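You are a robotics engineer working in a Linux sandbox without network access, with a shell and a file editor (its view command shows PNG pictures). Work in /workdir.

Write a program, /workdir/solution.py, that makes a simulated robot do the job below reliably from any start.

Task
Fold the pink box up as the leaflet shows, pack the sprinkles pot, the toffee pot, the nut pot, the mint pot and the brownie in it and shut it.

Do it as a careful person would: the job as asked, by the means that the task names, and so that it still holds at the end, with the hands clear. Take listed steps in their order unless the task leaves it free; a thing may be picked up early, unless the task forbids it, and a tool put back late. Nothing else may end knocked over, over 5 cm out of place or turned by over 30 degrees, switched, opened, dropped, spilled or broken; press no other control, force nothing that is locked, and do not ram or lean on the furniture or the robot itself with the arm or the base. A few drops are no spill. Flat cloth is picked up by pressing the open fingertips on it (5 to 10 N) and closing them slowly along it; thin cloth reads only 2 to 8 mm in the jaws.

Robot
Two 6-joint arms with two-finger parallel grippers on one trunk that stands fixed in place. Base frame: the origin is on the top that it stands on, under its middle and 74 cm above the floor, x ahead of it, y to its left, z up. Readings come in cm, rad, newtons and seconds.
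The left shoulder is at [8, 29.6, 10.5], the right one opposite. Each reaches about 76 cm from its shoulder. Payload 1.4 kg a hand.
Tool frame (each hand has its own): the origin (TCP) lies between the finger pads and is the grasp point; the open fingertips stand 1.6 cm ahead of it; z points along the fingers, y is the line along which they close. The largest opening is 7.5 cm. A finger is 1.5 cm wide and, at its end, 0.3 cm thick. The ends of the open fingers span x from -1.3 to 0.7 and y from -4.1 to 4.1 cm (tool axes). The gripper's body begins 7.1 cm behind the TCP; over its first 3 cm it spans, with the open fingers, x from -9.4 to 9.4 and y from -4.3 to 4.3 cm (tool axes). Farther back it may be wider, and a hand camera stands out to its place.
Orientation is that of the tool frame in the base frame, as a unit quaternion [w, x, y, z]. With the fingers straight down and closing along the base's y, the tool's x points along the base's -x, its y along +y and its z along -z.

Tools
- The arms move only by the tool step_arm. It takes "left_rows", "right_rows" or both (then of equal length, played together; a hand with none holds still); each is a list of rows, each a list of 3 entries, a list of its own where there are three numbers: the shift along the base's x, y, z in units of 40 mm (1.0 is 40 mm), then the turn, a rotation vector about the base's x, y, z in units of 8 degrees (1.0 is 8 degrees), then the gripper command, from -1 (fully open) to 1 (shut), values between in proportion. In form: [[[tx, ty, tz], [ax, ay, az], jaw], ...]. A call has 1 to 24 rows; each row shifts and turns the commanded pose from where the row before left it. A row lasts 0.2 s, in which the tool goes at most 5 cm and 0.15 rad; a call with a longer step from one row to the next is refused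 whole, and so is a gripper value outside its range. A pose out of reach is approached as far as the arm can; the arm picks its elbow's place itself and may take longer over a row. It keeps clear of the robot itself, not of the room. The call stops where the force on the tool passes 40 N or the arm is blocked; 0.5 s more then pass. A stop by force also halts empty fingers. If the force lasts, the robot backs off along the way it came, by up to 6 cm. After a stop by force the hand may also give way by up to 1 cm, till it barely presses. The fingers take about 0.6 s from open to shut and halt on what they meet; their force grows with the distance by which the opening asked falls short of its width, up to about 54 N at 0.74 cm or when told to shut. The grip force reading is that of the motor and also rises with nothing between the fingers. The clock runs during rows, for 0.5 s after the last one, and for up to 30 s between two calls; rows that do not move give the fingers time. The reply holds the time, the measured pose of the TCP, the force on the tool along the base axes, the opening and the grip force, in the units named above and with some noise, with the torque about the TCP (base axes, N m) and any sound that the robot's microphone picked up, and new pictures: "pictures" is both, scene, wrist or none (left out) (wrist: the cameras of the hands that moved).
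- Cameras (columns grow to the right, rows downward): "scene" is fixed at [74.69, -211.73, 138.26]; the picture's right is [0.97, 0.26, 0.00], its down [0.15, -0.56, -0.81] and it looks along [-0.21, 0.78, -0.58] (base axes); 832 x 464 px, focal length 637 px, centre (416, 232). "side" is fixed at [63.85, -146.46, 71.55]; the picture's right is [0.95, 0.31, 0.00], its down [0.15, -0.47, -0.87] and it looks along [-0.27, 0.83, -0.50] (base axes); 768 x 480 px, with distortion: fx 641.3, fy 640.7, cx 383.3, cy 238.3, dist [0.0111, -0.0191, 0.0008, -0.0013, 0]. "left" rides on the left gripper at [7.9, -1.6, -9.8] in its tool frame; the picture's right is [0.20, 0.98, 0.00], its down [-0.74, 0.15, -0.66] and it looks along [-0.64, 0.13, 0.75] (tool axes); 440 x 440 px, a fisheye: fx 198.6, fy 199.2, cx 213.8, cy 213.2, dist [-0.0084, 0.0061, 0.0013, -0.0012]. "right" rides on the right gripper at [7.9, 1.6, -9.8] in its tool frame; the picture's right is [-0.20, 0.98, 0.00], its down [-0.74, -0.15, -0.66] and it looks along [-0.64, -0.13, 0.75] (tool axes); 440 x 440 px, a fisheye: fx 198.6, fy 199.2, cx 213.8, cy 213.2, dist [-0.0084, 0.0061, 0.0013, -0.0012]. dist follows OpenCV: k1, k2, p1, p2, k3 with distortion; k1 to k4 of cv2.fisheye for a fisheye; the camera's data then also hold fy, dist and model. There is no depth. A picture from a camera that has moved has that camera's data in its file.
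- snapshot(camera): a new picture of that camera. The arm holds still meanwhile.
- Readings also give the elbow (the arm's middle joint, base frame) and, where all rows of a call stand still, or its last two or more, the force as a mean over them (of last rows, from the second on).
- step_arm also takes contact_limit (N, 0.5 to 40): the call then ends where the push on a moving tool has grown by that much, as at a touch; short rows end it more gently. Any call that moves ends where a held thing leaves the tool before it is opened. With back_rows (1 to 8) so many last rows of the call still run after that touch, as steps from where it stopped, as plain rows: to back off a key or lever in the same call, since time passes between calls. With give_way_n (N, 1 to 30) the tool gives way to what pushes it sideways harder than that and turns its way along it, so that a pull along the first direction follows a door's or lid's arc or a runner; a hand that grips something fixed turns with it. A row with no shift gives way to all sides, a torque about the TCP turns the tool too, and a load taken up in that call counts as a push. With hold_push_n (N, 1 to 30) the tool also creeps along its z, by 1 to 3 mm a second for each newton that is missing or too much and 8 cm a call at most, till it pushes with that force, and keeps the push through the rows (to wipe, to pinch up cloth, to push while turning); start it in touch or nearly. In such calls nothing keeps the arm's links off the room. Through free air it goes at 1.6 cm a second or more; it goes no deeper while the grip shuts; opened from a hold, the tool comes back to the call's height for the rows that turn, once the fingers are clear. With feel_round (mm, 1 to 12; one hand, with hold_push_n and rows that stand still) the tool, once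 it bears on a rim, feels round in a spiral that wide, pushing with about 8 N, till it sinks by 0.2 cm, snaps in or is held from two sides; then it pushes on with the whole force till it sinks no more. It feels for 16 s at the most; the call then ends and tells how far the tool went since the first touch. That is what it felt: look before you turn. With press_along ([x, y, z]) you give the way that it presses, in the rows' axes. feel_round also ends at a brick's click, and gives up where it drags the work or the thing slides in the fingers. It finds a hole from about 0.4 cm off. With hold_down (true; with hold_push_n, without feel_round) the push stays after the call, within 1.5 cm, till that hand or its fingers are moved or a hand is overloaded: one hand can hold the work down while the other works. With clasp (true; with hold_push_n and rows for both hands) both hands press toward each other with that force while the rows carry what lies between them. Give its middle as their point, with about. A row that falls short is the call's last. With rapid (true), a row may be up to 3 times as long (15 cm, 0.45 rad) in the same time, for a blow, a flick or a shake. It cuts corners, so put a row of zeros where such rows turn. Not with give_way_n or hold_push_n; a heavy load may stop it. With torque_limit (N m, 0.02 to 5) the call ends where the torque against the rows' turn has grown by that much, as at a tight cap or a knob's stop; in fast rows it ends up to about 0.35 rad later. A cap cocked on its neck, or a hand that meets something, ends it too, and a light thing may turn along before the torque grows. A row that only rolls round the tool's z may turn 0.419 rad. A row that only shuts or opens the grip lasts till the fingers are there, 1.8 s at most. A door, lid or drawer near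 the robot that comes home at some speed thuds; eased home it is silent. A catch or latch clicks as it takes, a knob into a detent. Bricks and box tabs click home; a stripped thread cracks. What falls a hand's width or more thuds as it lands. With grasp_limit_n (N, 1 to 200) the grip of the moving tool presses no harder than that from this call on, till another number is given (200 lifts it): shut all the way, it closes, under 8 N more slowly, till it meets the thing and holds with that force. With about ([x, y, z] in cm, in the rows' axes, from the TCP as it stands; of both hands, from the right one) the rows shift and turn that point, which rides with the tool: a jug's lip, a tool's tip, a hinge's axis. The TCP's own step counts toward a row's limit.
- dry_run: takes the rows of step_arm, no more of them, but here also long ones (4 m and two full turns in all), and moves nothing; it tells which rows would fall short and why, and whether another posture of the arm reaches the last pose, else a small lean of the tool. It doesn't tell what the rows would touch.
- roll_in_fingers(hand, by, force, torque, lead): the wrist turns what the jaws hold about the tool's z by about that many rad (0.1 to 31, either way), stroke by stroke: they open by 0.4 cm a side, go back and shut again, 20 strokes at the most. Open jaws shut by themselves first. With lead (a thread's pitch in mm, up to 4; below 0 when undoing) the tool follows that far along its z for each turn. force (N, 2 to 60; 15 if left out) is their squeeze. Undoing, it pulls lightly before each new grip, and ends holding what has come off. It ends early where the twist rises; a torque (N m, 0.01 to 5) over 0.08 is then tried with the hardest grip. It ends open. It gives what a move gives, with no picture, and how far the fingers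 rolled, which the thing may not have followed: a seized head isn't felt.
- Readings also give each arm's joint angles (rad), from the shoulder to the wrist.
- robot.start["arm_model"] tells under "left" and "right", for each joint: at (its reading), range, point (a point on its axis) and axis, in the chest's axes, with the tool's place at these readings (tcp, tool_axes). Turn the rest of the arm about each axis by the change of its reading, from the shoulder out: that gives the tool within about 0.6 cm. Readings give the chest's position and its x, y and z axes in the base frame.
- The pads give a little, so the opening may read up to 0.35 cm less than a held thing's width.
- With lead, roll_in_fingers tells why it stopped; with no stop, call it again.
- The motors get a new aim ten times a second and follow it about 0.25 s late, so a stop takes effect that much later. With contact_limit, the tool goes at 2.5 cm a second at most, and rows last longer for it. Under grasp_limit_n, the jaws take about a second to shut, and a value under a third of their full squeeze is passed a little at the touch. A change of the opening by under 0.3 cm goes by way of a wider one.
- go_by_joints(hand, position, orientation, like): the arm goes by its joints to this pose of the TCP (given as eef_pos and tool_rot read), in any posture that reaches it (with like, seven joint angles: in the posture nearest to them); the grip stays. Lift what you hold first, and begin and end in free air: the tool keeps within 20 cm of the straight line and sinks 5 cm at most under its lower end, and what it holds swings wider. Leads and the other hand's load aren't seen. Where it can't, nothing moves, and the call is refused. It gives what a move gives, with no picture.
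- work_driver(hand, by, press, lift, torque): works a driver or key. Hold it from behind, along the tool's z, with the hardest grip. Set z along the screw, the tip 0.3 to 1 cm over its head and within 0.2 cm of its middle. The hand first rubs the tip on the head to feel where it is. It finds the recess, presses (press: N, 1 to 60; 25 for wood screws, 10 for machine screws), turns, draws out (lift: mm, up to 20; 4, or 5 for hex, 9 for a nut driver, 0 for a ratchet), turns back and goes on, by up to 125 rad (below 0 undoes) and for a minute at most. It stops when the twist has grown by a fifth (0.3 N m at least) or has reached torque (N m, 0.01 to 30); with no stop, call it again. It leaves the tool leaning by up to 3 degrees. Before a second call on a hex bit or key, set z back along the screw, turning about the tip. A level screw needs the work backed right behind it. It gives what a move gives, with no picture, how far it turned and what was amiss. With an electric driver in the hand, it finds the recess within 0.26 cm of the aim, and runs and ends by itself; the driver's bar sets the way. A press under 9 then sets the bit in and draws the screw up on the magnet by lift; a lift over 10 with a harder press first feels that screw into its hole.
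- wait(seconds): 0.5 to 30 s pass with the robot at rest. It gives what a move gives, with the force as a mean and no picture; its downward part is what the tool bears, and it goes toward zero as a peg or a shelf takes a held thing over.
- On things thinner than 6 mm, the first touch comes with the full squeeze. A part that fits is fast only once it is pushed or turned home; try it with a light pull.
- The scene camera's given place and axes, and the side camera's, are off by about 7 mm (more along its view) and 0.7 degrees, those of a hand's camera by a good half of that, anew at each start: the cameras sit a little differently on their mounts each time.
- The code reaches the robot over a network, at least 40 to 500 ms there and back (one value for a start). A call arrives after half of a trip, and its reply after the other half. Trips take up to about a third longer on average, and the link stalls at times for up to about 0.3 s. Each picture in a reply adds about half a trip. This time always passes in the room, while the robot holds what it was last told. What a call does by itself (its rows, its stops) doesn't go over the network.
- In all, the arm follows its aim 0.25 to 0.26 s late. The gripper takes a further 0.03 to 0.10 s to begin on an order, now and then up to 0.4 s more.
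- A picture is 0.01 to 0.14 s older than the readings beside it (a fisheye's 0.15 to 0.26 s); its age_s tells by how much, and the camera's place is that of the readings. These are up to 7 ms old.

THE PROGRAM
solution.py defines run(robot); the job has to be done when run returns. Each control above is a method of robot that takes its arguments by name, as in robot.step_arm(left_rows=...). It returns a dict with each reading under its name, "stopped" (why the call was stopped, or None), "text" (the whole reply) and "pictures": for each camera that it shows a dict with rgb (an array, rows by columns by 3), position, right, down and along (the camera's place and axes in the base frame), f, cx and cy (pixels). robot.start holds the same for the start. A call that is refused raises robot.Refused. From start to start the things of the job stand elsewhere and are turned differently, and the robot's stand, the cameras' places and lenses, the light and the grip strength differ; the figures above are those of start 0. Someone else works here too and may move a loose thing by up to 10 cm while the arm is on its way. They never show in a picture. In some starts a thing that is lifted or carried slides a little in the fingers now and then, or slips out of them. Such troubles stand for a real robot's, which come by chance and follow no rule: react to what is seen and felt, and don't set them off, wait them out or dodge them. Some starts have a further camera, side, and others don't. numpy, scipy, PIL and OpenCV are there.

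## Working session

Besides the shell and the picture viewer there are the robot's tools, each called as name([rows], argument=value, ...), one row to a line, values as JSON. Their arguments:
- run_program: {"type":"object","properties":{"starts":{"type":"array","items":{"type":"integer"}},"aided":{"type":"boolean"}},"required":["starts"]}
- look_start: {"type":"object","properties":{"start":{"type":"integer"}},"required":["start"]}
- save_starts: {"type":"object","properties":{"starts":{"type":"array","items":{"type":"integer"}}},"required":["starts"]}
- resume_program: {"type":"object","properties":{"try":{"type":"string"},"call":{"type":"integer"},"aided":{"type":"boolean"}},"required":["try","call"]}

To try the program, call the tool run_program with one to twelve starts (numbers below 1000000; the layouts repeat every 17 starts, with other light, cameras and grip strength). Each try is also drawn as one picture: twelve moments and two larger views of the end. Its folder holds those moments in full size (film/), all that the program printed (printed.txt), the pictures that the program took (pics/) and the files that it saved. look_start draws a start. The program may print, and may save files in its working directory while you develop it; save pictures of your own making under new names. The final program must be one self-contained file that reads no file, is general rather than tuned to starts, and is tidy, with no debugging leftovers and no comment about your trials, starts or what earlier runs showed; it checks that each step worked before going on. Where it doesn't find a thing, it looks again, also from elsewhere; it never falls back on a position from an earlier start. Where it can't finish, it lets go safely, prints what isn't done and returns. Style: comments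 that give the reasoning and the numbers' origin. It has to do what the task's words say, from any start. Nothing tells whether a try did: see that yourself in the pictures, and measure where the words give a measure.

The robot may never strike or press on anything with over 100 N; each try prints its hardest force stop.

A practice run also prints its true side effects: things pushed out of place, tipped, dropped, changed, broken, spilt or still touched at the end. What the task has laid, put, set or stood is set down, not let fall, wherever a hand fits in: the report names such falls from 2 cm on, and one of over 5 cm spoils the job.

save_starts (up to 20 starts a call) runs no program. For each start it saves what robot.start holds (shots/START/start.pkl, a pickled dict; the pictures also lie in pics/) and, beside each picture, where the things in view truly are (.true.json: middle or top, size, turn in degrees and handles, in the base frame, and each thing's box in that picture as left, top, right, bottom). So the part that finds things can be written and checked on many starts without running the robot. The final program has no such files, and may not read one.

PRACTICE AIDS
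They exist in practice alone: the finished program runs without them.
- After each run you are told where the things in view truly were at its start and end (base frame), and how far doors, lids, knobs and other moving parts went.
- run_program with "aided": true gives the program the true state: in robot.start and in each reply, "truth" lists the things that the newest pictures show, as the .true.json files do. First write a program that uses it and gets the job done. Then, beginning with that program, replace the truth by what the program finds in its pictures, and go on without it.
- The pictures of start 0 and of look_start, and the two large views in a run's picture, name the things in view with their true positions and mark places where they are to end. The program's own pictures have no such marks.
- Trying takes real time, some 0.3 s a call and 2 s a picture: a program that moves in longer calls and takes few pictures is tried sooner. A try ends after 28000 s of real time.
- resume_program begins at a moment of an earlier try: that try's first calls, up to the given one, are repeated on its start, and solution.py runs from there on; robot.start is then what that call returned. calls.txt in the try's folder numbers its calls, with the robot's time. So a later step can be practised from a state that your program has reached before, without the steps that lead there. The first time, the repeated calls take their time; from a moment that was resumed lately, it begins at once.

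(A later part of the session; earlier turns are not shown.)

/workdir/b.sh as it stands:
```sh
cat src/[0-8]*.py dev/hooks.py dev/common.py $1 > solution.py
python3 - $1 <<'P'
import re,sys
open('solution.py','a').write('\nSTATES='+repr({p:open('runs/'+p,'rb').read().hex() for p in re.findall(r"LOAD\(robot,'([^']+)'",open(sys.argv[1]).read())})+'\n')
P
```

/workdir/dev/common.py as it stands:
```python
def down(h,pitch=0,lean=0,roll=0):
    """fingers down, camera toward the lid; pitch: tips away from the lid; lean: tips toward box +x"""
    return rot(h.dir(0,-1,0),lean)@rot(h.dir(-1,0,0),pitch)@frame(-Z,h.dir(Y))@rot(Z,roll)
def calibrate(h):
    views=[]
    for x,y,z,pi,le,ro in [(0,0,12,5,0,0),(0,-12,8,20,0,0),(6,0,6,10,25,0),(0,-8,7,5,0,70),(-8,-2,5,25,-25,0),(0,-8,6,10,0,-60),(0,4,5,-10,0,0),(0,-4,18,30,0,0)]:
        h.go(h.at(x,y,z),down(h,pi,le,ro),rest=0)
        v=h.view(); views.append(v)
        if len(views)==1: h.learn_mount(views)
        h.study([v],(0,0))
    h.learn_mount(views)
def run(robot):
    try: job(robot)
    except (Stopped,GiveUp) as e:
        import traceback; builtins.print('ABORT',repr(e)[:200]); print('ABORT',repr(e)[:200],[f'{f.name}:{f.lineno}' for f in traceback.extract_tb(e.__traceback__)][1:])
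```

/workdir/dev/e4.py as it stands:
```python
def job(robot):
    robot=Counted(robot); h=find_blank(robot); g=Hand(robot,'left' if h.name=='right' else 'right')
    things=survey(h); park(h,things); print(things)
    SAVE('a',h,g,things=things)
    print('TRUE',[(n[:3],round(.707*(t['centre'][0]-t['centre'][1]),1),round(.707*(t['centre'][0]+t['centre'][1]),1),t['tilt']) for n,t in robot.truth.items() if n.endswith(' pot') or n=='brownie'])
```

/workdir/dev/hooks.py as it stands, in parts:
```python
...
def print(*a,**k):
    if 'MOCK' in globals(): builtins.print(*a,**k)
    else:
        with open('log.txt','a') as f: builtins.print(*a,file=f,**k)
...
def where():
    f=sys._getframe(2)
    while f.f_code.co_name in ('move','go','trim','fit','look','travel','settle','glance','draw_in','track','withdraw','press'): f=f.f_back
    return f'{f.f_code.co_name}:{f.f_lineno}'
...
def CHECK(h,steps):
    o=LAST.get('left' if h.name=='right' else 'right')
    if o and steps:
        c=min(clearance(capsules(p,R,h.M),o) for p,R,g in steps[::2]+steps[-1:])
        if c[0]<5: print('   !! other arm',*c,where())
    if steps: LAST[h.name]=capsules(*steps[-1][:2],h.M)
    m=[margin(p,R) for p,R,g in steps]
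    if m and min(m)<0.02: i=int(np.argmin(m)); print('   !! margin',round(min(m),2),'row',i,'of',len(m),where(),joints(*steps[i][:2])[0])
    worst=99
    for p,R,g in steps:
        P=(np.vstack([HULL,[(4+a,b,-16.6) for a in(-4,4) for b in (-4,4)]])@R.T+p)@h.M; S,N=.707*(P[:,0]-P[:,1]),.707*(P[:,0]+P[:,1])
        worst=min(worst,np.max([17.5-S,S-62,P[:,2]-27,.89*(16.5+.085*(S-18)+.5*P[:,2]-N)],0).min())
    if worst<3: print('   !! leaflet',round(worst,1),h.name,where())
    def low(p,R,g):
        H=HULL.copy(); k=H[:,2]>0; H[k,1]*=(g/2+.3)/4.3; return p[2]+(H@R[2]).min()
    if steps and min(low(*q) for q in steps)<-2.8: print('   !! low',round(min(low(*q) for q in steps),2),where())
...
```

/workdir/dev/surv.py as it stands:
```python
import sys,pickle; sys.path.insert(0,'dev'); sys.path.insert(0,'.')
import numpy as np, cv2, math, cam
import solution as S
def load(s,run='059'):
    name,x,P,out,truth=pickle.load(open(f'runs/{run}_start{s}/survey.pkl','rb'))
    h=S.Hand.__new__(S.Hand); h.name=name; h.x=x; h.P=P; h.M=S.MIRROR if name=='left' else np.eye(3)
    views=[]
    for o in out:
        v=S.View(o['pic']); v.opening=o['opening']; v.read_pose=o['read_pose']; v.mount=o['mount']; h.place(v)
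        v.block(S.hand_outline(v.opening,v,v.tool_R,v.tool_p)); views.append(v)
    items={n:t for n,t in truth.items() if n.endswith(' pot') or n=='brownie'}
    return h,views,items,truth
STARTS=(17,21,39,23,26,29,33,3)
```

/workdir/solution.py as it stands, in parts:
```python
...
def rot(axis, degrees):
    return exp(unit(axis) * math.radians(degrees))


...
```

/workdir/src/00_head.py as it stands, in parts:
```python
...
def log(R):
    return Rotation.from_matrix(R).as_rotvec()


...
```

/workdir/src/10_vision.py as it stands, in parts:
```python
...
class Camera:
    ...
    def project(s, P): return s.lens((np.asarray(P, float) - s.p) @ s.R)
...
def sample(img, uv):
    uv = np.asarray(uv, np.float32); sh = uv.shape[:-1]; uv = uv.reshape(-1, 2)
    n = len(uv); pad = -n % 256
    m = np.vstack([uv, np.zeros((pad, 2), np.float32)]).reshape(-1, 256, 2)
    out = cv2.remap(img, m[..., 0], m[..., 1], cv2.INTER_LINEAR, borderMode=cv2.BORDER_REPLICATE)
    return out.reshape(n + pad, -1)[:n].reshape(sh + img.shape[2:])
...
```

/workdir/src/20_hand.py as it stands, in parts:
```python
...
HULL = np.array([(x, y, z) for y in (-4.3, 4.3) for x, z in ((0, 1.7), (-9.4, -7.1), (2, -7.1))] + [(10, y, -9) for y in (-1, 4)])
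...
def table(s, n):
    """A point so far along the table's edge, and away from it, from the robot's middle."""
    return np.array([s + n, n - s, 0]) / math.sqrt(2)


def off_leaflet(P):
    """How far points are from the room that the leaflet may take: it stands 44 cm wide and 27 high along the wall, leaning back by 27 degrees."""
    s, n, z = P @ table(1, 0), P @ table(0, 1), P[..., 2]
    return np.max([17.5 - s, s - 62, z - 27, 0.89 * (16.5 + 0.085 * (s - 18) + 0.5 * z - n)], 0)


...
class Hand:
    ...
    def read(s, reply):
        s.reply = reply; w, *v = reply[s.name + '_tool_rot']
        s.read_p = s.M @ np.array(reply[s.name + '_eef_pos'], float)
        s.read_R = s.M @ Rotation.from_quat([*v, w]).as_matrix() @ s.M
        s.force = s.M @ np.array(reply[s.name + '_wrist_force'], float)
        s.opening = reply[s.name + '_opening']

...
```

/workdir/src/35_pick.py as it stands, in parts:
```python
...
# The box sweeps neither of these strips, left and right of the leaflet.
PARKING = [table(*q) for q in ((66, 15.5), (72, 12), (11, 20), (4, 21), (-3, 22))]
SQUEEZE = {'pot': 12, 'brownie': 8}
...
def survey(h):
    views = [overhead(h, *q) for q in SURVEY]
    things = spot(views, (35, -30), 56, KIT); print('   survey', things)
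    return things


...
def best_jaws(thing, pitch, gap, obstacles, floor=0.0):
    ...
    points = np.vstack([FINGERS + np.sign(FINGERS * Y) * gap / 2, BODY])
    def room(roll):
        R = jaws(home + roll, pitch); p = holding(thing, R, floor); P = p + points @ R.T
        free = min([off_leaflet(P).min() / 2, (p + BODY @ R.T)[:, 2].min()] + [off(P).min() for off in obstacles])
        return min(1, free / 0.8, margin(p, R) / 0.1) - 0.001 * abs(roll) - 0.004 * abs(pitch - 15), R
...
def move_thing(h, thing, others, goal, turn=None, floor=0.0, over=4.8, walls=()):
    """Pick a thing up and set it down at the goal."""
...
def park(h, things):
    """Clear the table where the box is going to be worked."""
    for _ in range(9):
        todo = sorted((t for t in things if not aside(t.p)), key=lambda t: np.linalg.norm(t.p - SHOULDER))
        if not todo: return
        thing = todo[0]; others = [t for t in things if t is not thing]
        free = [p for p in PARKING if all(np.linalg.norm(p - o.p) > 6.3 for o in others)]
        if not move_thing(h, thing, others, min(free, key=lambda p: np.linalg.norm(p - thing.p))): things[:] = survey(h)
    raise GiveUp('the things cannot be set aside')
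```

```bash
cd /workdir; python3 - <<'E'
s=open('src/35_pick.py').read()
s=s.replace("PARKING = [table(*q) for q in ((66, 15.5), (72, 12), (11, 20), (4, 21), (-3, 22))]","PARKING = [table(*q) for q in ((67, 16), (72.5, 12), (11, 20), (4.5, 20), (-2, 20), (1.2, 25.7), (-5.3, 25.7))]")
s=s.replace("""    def room(roll):""","""    # Where a thing stands, the leaflet is not.
    spare = max(0, 3.5 - off_leaflet(thing.p))
    def room(roll):""")
s=s.replace("[off_leaflet(P).min() / 2,","[(off_leaflet(P).min() + spare) / 3,")
s=s.replace("""        if not move_thing(h, thing, others, min(free, key=lambda p: np.linalg.norm(p - thing.p))): things[:] = survey(h)""","""        if not free: break
        if not move_thing(h, thing, others, min(free, key=lambda p: np.linalg.norm(p - thing.p))): things[:] = survey(h)""")
open('src/35_pick.py','w').write(s)
s=open('dev/hooks.py').read()
s=s.replace("""    worst=99
    for p,R,g in steps:
        P=(np.vstack([HULL,[(4+a,b,-16.6) for a in(-4,4) for b in (-4,4)]])@R.T+p)@h.M; S,N=.707*(P[:,0]-P[:,1]),.707*(P[:,0]+P[:,1])
        worst=min(worst,np.max([17.5-S,S-62,P[:,2]-27,.89*(16.5+.085*(S-18)+.5*P[:,2]-N)],0).min())
    if worst<3: print('   !! leaflet',round(worst,1),h.name,where())""","""    worst=(99,)
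    for k,(p,R,g) in enumerate(steps):
        H=np.vstack([HULL,[(4+a,b,-16.6) for a in(-4,4) for b in (-4,4)],[(x,y,-8) for x in (-9.4,-6,-3) for y in (-4.3,0,4.3)]]); H[H[:,2]>0,1]*=((g or h.opening)/2+.3)/4.3
        P=(H@R.T+p)@h.M; d=off_leaflet(P); i=d.argmin(); worst=min(worst,(round(d[i],1),k,str(H[i]),round(P[i]@table(1,0)),round(P[i]@table(0,1)),round(P[i,2])))
    if worst[0]<1.5: print('   !! leaflet',*worst,'of',len(steps),h.name,where())""")
open('dev/hooks.py','w').write(s)
E
sh b.sh dev/e4.py; for s in 0 2 3 4 39 6 7 8 9 10 11 12 13 14 15 16; do echo == $s; python3 dev/mock.py $s | uniq | paste -sd' ' | sed 's/  */ /g; s/right move_thing//g; s/room//g' | cut -c1-500; done
```

```text
== 0
  0.99 0.96 !! leaflet 1.0 1 [-9.4 -4.3 -7.1] 24 22 13 of 2 :1150 !! leaflet 1.0 0 [-9.4 -4.3 -7.1] 24 22 13 of 1 :1151 !! leaflet 0.9 5 [-9.4 -4.3 -8. ] 17 25 18 of 8 :1156  0.98 0.96 !! leaflet 0.2 1 [-9.4 -4.3 -7.1] 17 25 17 of 16 :1146  0.98 0.96  1.0 0.98  0.89 0.94  0.98 0.98 mock done
== 2
  0.96 0.95  0.95 0.97  0.95 0.99  0.9 0.9 mock done
== 3
  0.96 0.96 !! leaflet 0.7 1 [-9.4 -4.3 -7.1] 25 23 13 of 2 :1150 !! leaflet 0.7 0 [-9.4 -4.3 -7.1] 25 23 13 of 1 :1151 !! leaflet 0.8 5 [-9.4 -4.3 -8. ] 17 25 18 of 8 :1156  0.95 0.98 !! leaflet 0.2 1 [-9.4 -4.3 -7.1] 17 25 17 of 18 :1146  0.95 0.98  1.0 0.98  0.95 0.96  0.92 0.9 !! leaflet 0.8 6 [ 0. -4.05 1.7 ] 18 19 6 of 28 :1146  0.92 0.9 mock done
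== 4
  0.96 0.96 !! leaflet 1.3 3 [-9.4 -4.3 -7.1] 17 24 17 of 6 :1156  0.96 0.96 !! leaflet 0.4 1 [-9.4 -4.3 -7.1] 18 25 17 of 29 :1146  0.96 0.96  0.98 0.97  0.93 0.96 !! leaflet 1.4 1 [ 0. -4.05 1.7 ] 60 20 3 of 2 :1150 !! leaflet 1.4 0 [ 0. -4.05 1.7 ] 60 20 3 of 1 :1151  1.0 1.0 !! leaflet 1.4 20 [-9.4 -4.3 -7.1] 17 23 17 of 28 :1156 mock done
== 39
  0.96 0.96  0.98 0.96 !! leaflet 0.6 1 [-9.4 -4.3 -7.1] 21 23 13 of 2 :1150 !! leaflet 0.6 0 [-9.4 0. -8. ] 17 23 14 of 1 :1151 !! leaflet 1.1 4 [-9.4 -4.3 -8. ] 16 25 18 of 7 :1156  0.97 0.98 !! leaflet 0.4 1 [-9.4 -4.3 -7.1] 18 25 17 of 28 :1146  0.97 0.98  0.94 0.98 !! leaflet 1.2 19 [0. 4.05 1.7 ] 51 21 6 of 20 :1146  0.94 0.98 !! leaflet 0.8 0 [0. 3.7 1.7] 51 21 5 of 1 :1150 !! leaflet -0.2 1 [0. 3.7 1.7] 52 21 3 of 2 :1150 !! leaflet -0.2 0 [0. 3.7 1.7] 52 21 3 of 1 :1151  0.98 0.97 !! le
== 6
  0.96 0.96 !! leaflet 1.0 8 [-9.4 0. -8. ] 19 24 17 of 9 :1146  0.96 0.96 !! leaflet 0.5 0 [-9.4 0. -8. ] 19 24 16 of 1 :1150 !! leaflet -0.5 1 [-9.4 0. -8. ] 19 24 14 of 2 :1150 !! leaflet -0.5 0 [-9.4 0. -8. ] 19 24 14 of 1 :1151 !! leaflet 0.7 6 [-9.4 -4.3 -7.1] 17 25 17 of 9 :1156  0.93 0.9 !! leaflet 0.3 1 [-9.4 -4.3 -7.1] 18 25 17 of 26 :1146  0.93 0.9  0.94 0.91  0.9 0.9 mock done
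== 7
  1.0 0.96  0.96 0.94 !! leaflet 0.4 1 [-9.4 -4.3 -7.1] 18 25 17 of 31 :1146  0.96 0.94  0.98 0.97  1.0 0.98  0.91 0.94 mock done
== 8
  0.99 0.96 !! leaflet 1.0 6 [-9.4 -4.3 -7.1] 25 24 16 of 7 :1146  0.99 0.96 !! leaflet 0.5 0 [-9.4 -4.3 -7.1] 25 24 15 of 1 :1150 !! leaflet -0.5 1 [-9.4 -4.3 -7.1] 25 24 13 of 2 :1150 !! leaflet -0.5 0 [-9.4 -4.3 -7.1] 25 24 13 of 1 :1151 !! leaflet 0.6 5 [-9.4 -4.3 -8. ] 17 25 18 of 8 :1156  0.98 0.98 !! leaflet 0.2 1 [-9.4 -4.3 -7.1] 17 25 17 of 16 :1146  0.98 0.98  1.0 1.0 !! leaflet 1.3 23 [-9.4 -4.3 -7.1] 16 23 17 of 31 :1156  0.96 0.96 !! leaflet 1.2 6 [-9.4 -4.3 -7.1] 17 24 17 of 26 :11
== 9
  0.96 0.96 !! leaflet 1.1 4 [-9.4 -4.3 -8. ] 16 25 18 of 7 :1156  0.98 0.98 !! leaflet 0.4 1 [-9.4 -4.3 -7.1] 18 25 17 of 30 :1146  0.98 0.98  0.96 0.94  1.0 0.98  0.9 0.9 !! leaflet 1.2 27 [0. 4.05 1.7 ] 62 22 7 of 37 :1146  0.9 0.9 mock done
== 10
  0.96 0.96 !! leaflet 1.2 4 [-9.4 -4.3 -8. ] 16 25 18 of 7 :1156  1.0 0.98 !! leaflet 0.5 1 [-9.4 -4.3 -7.1] 18 24 17 of 22 :1146  1.0 0.98  1.0 1.0 !! leaflet 1.4 23 [-9.4 -4.3 -7.1] 17 23 17 of 31 :1156  0.48 0.45 !! leaflet 0.8 6 [ 0. -4.05 1.7 ] 17 20 6 of 36 :1146  0.48 0.45 mock done
== 11
  0.99 0.96 !! leaflet 1.0 5 [-9.4 -4.3 -8. ] 16 25 18 of 8 :1156  1.0 0.98 !! leaflet 0.2 1 [-9.4 -4.3 -7.1] 17 25 17 of 21 :1146  1.0 0.98  1.0 1.0 !! leaflet 1.2 24 [-9.4 -4.3 -7.1] 17 24 17 of 32 :1156  0.88 0.84 !! leaflet 0.5 6 [ 0. -4.05 1.7 ] 17 20 6 of 36 :1146  0.88 0.84 mock done
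== 12
  1.0 0.96  0.76 0.96 !! leaflet 0.2 1 [-9.4 -4.3 -7.1] 17 25 17 of 15 :1146  0.76 0.96 !! leaflet 0.3 1 [0. 4.05 1.7 ] 46 20 2 of 2 :1150 !! leaflet 0.4 0 [0. 4.05 1.7 ] 46 20 2 of 1 :1151  1.0 1.0 mock done
== 13
  1.0 0.96  0.96 0.98 !! leaflet 0.4 1 [-9.4 -4.3 -7.1] 17 25 17 of 12 :1146  0.96 0.98  0.95 0.94  0.96 0.94  0.92 0.92 mock done
== 14
  1.0 0.96  0.96 0.96 !! leaflet 0.5 1 [-9.4 -4.3 -7.1] 18 25 17 of 24 :1146  0.96 0.96  0.94 0.94  0.93 0.91  0.94 0.94 !! leaflet 1.0 22 [ 0. -2.65 1.7 ] 17 18 6 of 30 :1156 mock done
== 15
  1.0 0.96 !! leaflet 0.3 7 [-9.4 -4.3 -7.1] 17 25 17 of 10 :1156  0.96 0.96 !! leaflet 0.2 1 [-9.4 -4.3 -7.1] 17 25 17 of 18 :1146  0.96 0.96  1.0 0.98  1.0 1.0  0.92 0.97 !! leaflet 0.7 6 [ 0. -4.05 1.7 ] 17 19 6 of 24 :1146  0.92 0.97 mock done
== 16
  0.97 0.94 !! leaflet 1.4 1 [0. 3.7 1.7] 28 17 2 of 2 :1150 !! leaflet 1.4 0 [0. 3.7 1.7] 28 17 2 of 1 :1151 !! leaflet 0.8 6 [-9.4 -4.3 -7.1] 17 24 18 of 9 :1156  0.94 0.95 !! leaflet 0.6 1 [-9.4 -4.3 -7.1] 17 25 18 of 14 :1146  0.94 0.95  1.0 0.98  0.94 0.98 !! leaflet 1.0 1 [0. 3.7 1.7] 60 20 3 of 2 :1150 !! leaflet 1.0 0 [0. 3.7 1.7] 60 20 3 of 1 :1151 mock done
```

```bash
cd /workdir; cat > dev/t14.py <<'E'
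from surv import *
ims=[]
for s in STARTS:
    h,views,items,truth=load(s)
    for i in (11,13):
        v=views[i]; im=v.rgb[...,::-1].copy()
        def L(s_,z): return S.table(s_,16.5+.085*(s_-18)+.5*z)+z*S.Z
        t=np.linspace(0,1,30)
        pts=[L(17.5,27*(1-a)) for a in t]+[L(17.5+44.5*a,0) for a in t]+[L(62,27*a) for a in t]
        cv2.polylines(im,[np.round(v.project(np.array(pts))).astype(np.int32)],False,(0,0,255),1)
        ims.append(im[60:380,60:440])
cv2.imwrite('/tmp/a.png',np.vstack([np.hstack(ims[i:i+4]) for i in range(0,16,4)]))
E
python3 dev/t14.py
```

```text
(no output)
```

View /tmp/a.png

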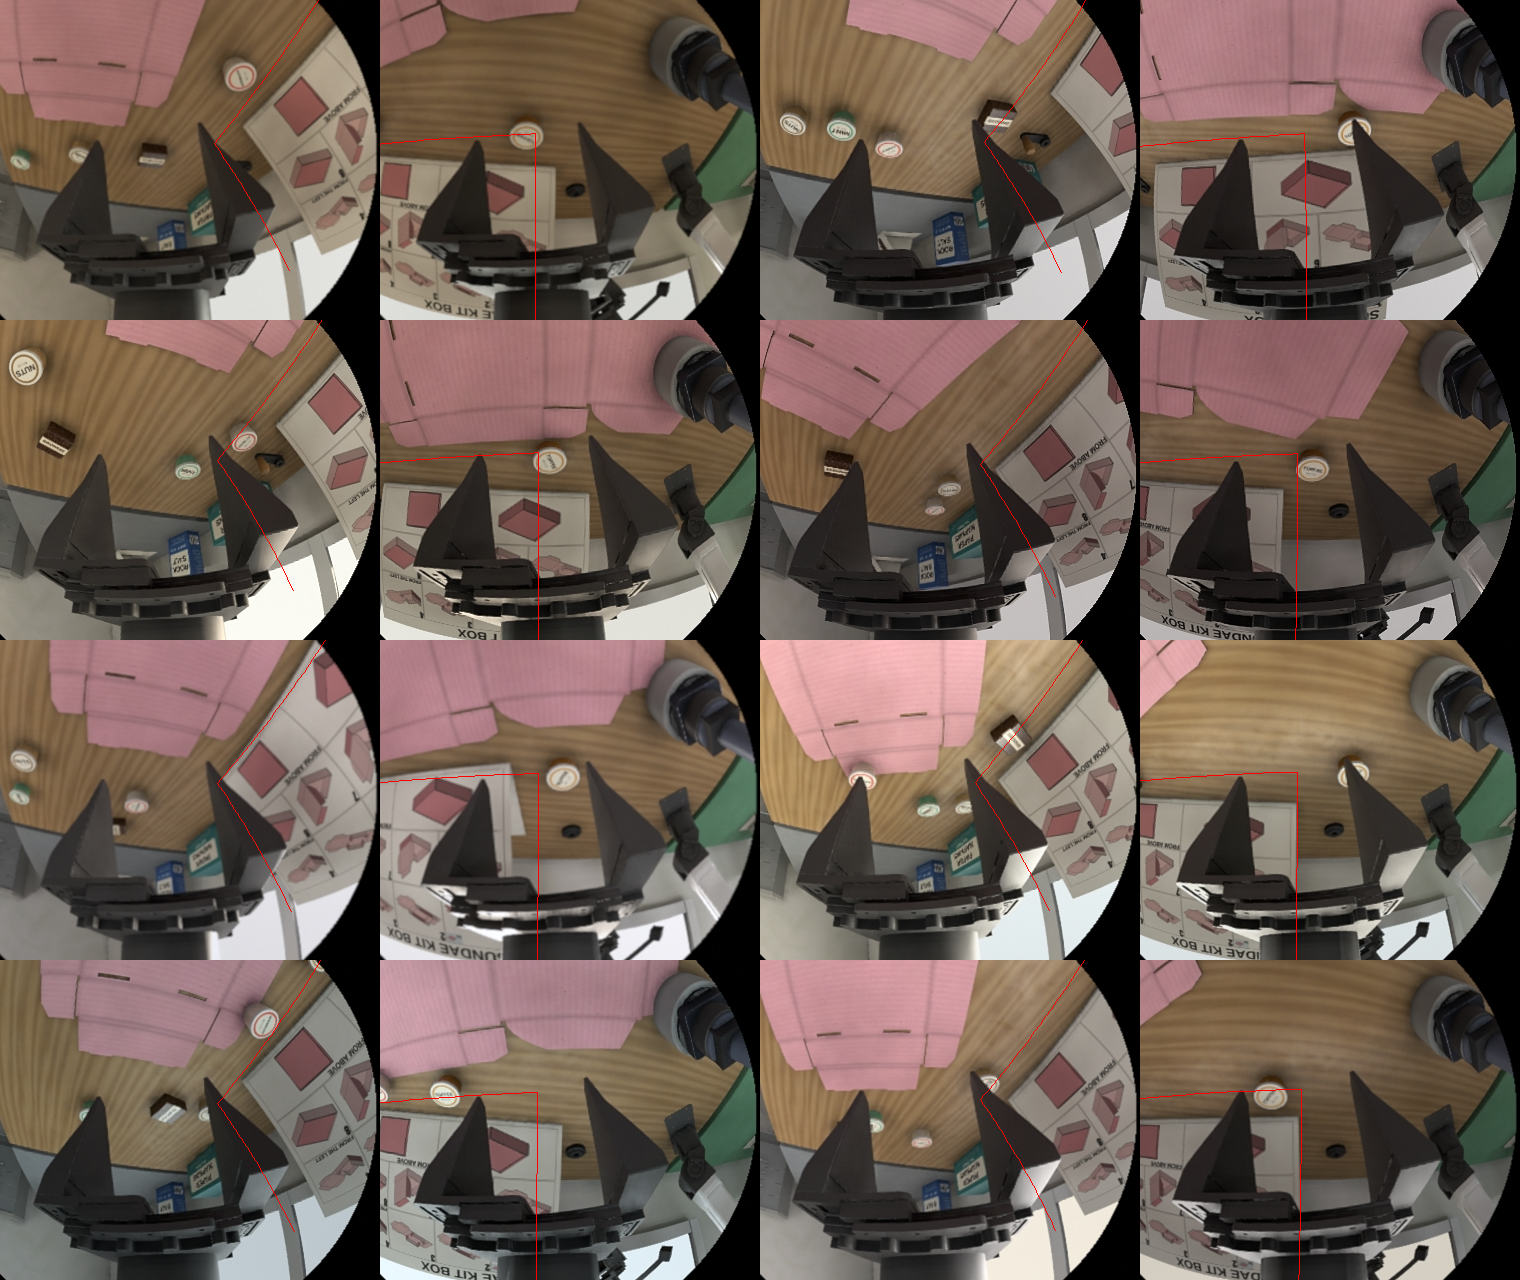

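```bash
cd /workdir; cat > dev/t15.py <<'E'
from surv import *
import time
def masks(v):
    r,g,b=np.moveaxis(np.log(cv2.GaussianBlur(v.rgb.astype(np.float32),(0,0),1.0)+8),2,0)
    return r+g-2*b, r+b-2*g, g
ims=[]
for s in STARTS:
    h,views,items,truth=load(s); row=[]
    for i in (11,13):
        v=views[i]; y,p,g=masks(v)
        # samples: wood in front, paper
        if i==13:
            w=S.sample(y,v.project(np.array([S.table(a,14.5) for a in range(25,45)]))); pp=S.sample(y,v.project(np.array([S.table(a,24)+2*S.Z for a in range(25,45)])))
            print(s,'wood',np.percentile(w,[20,50,80]).round(2),'paper',np.percentile(pp,[20,50,80]).round(2), 'card',np.median(y[(p>.25)&(v.open>0)]).round(2),np.median(p[(p>.25)&(v.open>0)]).round(2))
        ims.append(np.clip(y*200+50,0,255).astype(np.uint8)[60:380,60:440])
cv2.imwrite('/tmp/a.png',np.vstack([np.hstack(ims[i:i+4]) for i in range(0,16,4)]))
E
python3 dev/t15.py
```

```text
17 wood [0.89 0.94 0.96] paper [0.38 0.39 0.5 ] card 0.4 0.33
21 wood [0.65 0.68 0.74] paper [0.21 0.22 0.45] card 0.24 0.35
39 wood [0.33 0.36 0.52] paper [0.25 0.27 0.27] card 0.35 0.33
23 wood [0.68 0.75 0.78] paper [0.19 0.19 0.2 ] card 0.28 0.4
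26 wood [0.68 0.71 0.73] paper [0.12 0.24 0.37] card 0.19 0.37
29 wood [0.69 0.71 0.76] paper [0.2  0.21 0.26] card 0.27 0.3
33 wood [0.49 0.6  0.63] paper [0.08 0.09 0.19] card 0.11 0.31
3 wood [0.66 0.68 0.75] paper [0.15 0.16 0.17] card 0.21 0.35
```

View /tmp/a.png

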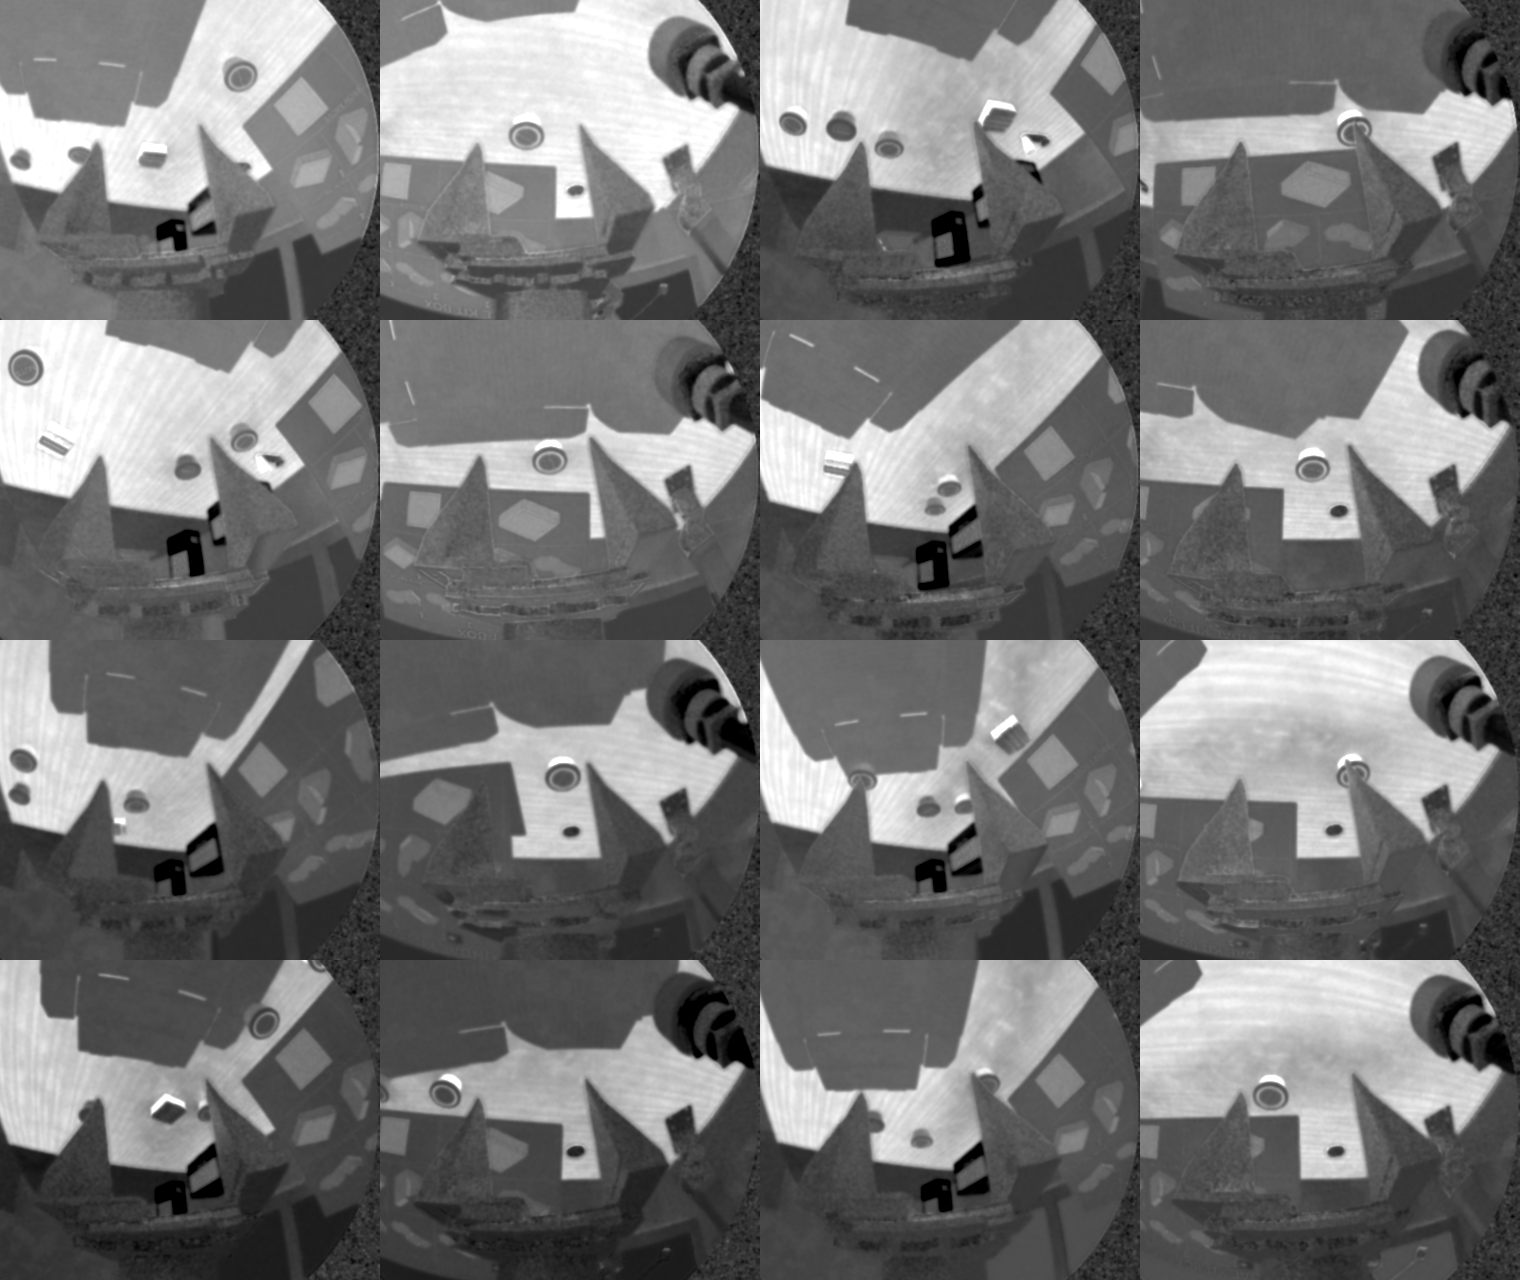

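```bash
cd /workdir; cat > dev/t15.py <<'E'
from surv import *
from solution import *
import time
def masks(v):
    r,g,b=np.moveaxis(np.log(cv2.GaussianBlur(v.rgb.astype(np.float32),(0,0),1.0)+8),2,0)
    return r+g-2*b, r+b-2*g
ims=[]
for s in STARTS:
    h,views,items,truth=load(s); vs=[views[i] for i in (10,11,12,13)]
    M=[masks(v) for v in vs]; grey=np.median(np.concatenate([y[(p>.2)&(v.open>0)] for v,(y,p) in zip(vs,M)]))
    paper=[(np.where((y<grey+.18)&(p<.12),1,-1)*v.open).astype(np.float32) for v,(y,p) in zip(vs,M)]
    best=[]
    for W in (40,42,44,46,48):
        def L(u,z): return np.array([u,0.5*z,z])
        ins=[L(u,z) for u in np.linspace(-W/2+.7,W/2-.7,15) for z in (.5,1.2)]+[L(k*(W/2-.6),z) for k in(-1,1) for z in (1,2,3,4,5)]
        outs=[np.array([u,-d,0]) for u in np.linspace(-W/2+.7,W/2-.7,15) for d in (.5,1.5)]+[L(k*(W/2+.6),z) for k in(-1,1) for z in (1,2,3,4,5)]
        Q=np.array(ins+outs); w=np.r_[np.ones(len(ins)),-np.ones(len(outs))]
        C=np.array([table(a,b) for a in np.arange(24,52,.7) for b in np.arange(13,26,.7)])
        for yaw in range(-55,-34,2):
            P=C[:,None]+Q@rot(Z,yaw).T
            sc=sum((sample(m,v.project(P))*((P-v.p)@v.R[:,2]>0))@w for v,m in zip(vs,paper))
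            best.append((sc.max().round(0),W,yaw,(C[sc.argmax()]@table(1,0)).round(1),(C[sc.argmax()]@table(0,1)).round(1)))
    print(s,[tuple(map(float,max(b for b in best if b[1]==W))) for W in (40,42,44,46,48)])
E
python3 dev/t15.py
```

```text
(no output)
```

```bash
cd /workdir; sed -i 's/^from solution import \*/from solution import *\nfrom builtins import print/' dev/t15.py; rm -f log.txt; python3 dev/t15.py
```

```text
17 [(150.0, 40.0, -47.0, 35.2, 22.8), (169.0, 42.0, -47.0, 34.5, 22.8), (141.0, 44.0, -47.0, 33.1, 22.8), (139.0, 46.0, -47.0, 32.4, 22.8), (130.0, 48.0, -47.0, 31.7, 22.8)]
21 [(140.0, 40.0, -39.0, 26.8, 21.4), (136.0, 42.0, -39.0, 26.1, 21.4), (122.0, 44.0, -39.0, 24.7, 21.4), (121.0, 46.0, -39.0, 24.0, 21.4), (90.0, 48.0, -39.0, 28.2, 21.4)]
39 [(132.0, 40.0, -47.0, 29.6, 24.9), (148.0, 42.0, -47.0, 28.2, 24.9), (128.0, 44.0, -47.0, 27.5, 24.9), (121.0, 46.0, -47.0, 26.1, 24.9), (121.0, 48.0, -47.0, 25.4, 24.9)]
23 [(132.0, 40.0, -47.0, 39.4, 24.2), (146.0, 42.0, -47.0, 40.1, 24.2), (127.0, 44.0, -47.0, 40.8, 24.2), (120.0, 46.0, -45.0, 42.2, 23.5), (118.0, 48.0, -47.0, 43.6, 23.5)]
26 [(155.0, 40.0, -37.0, 41.5, 17.2), (162.0, 42.0, -37.0, 42.2, 17.2), (145.0, 44.0, -37.0, 43.6, 17.2), (143.0, 46.0, -37.0, 44.3, 17.2), (130.0, 48.0, -37.0, 45.7, 17.9)]
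29 [(133.0, 40.0, -45.0, 38.7, 23.5), (156.0, 42.0, -45.0, 38.0, 23.5), (130.0, 44.0, -45.0, 38.7, 23.5), (124.0, 46.0, -45.0, 39.4, 23.5), (118.0, 48.0, -45.0, 34.5, 23.5)]
33 [(140.0, 40.0, -49.0, 34.5, 21.4), (152.0, 42.0, -49.0, 33.8, 21.4), (131.0, 44.0, -49.0, 34.5, 21.4), (128.0, 46.0, -49.0, 32.4, 22.1), (123.0, 48.0, -49.0, 36.6, 21.4)]
3 [(135.0, 40.0, -41.0, 37.3, 23.5), (149.0, 42.0, -41.0, 38.0, 23.5), (126.0, 44.0, -39.0, 38.0, 23.5), (117.0, 46.0, -39.0, 40.1, 23.5), (118.0, 48.0, -41.0, 41.5, 24.2)]
```

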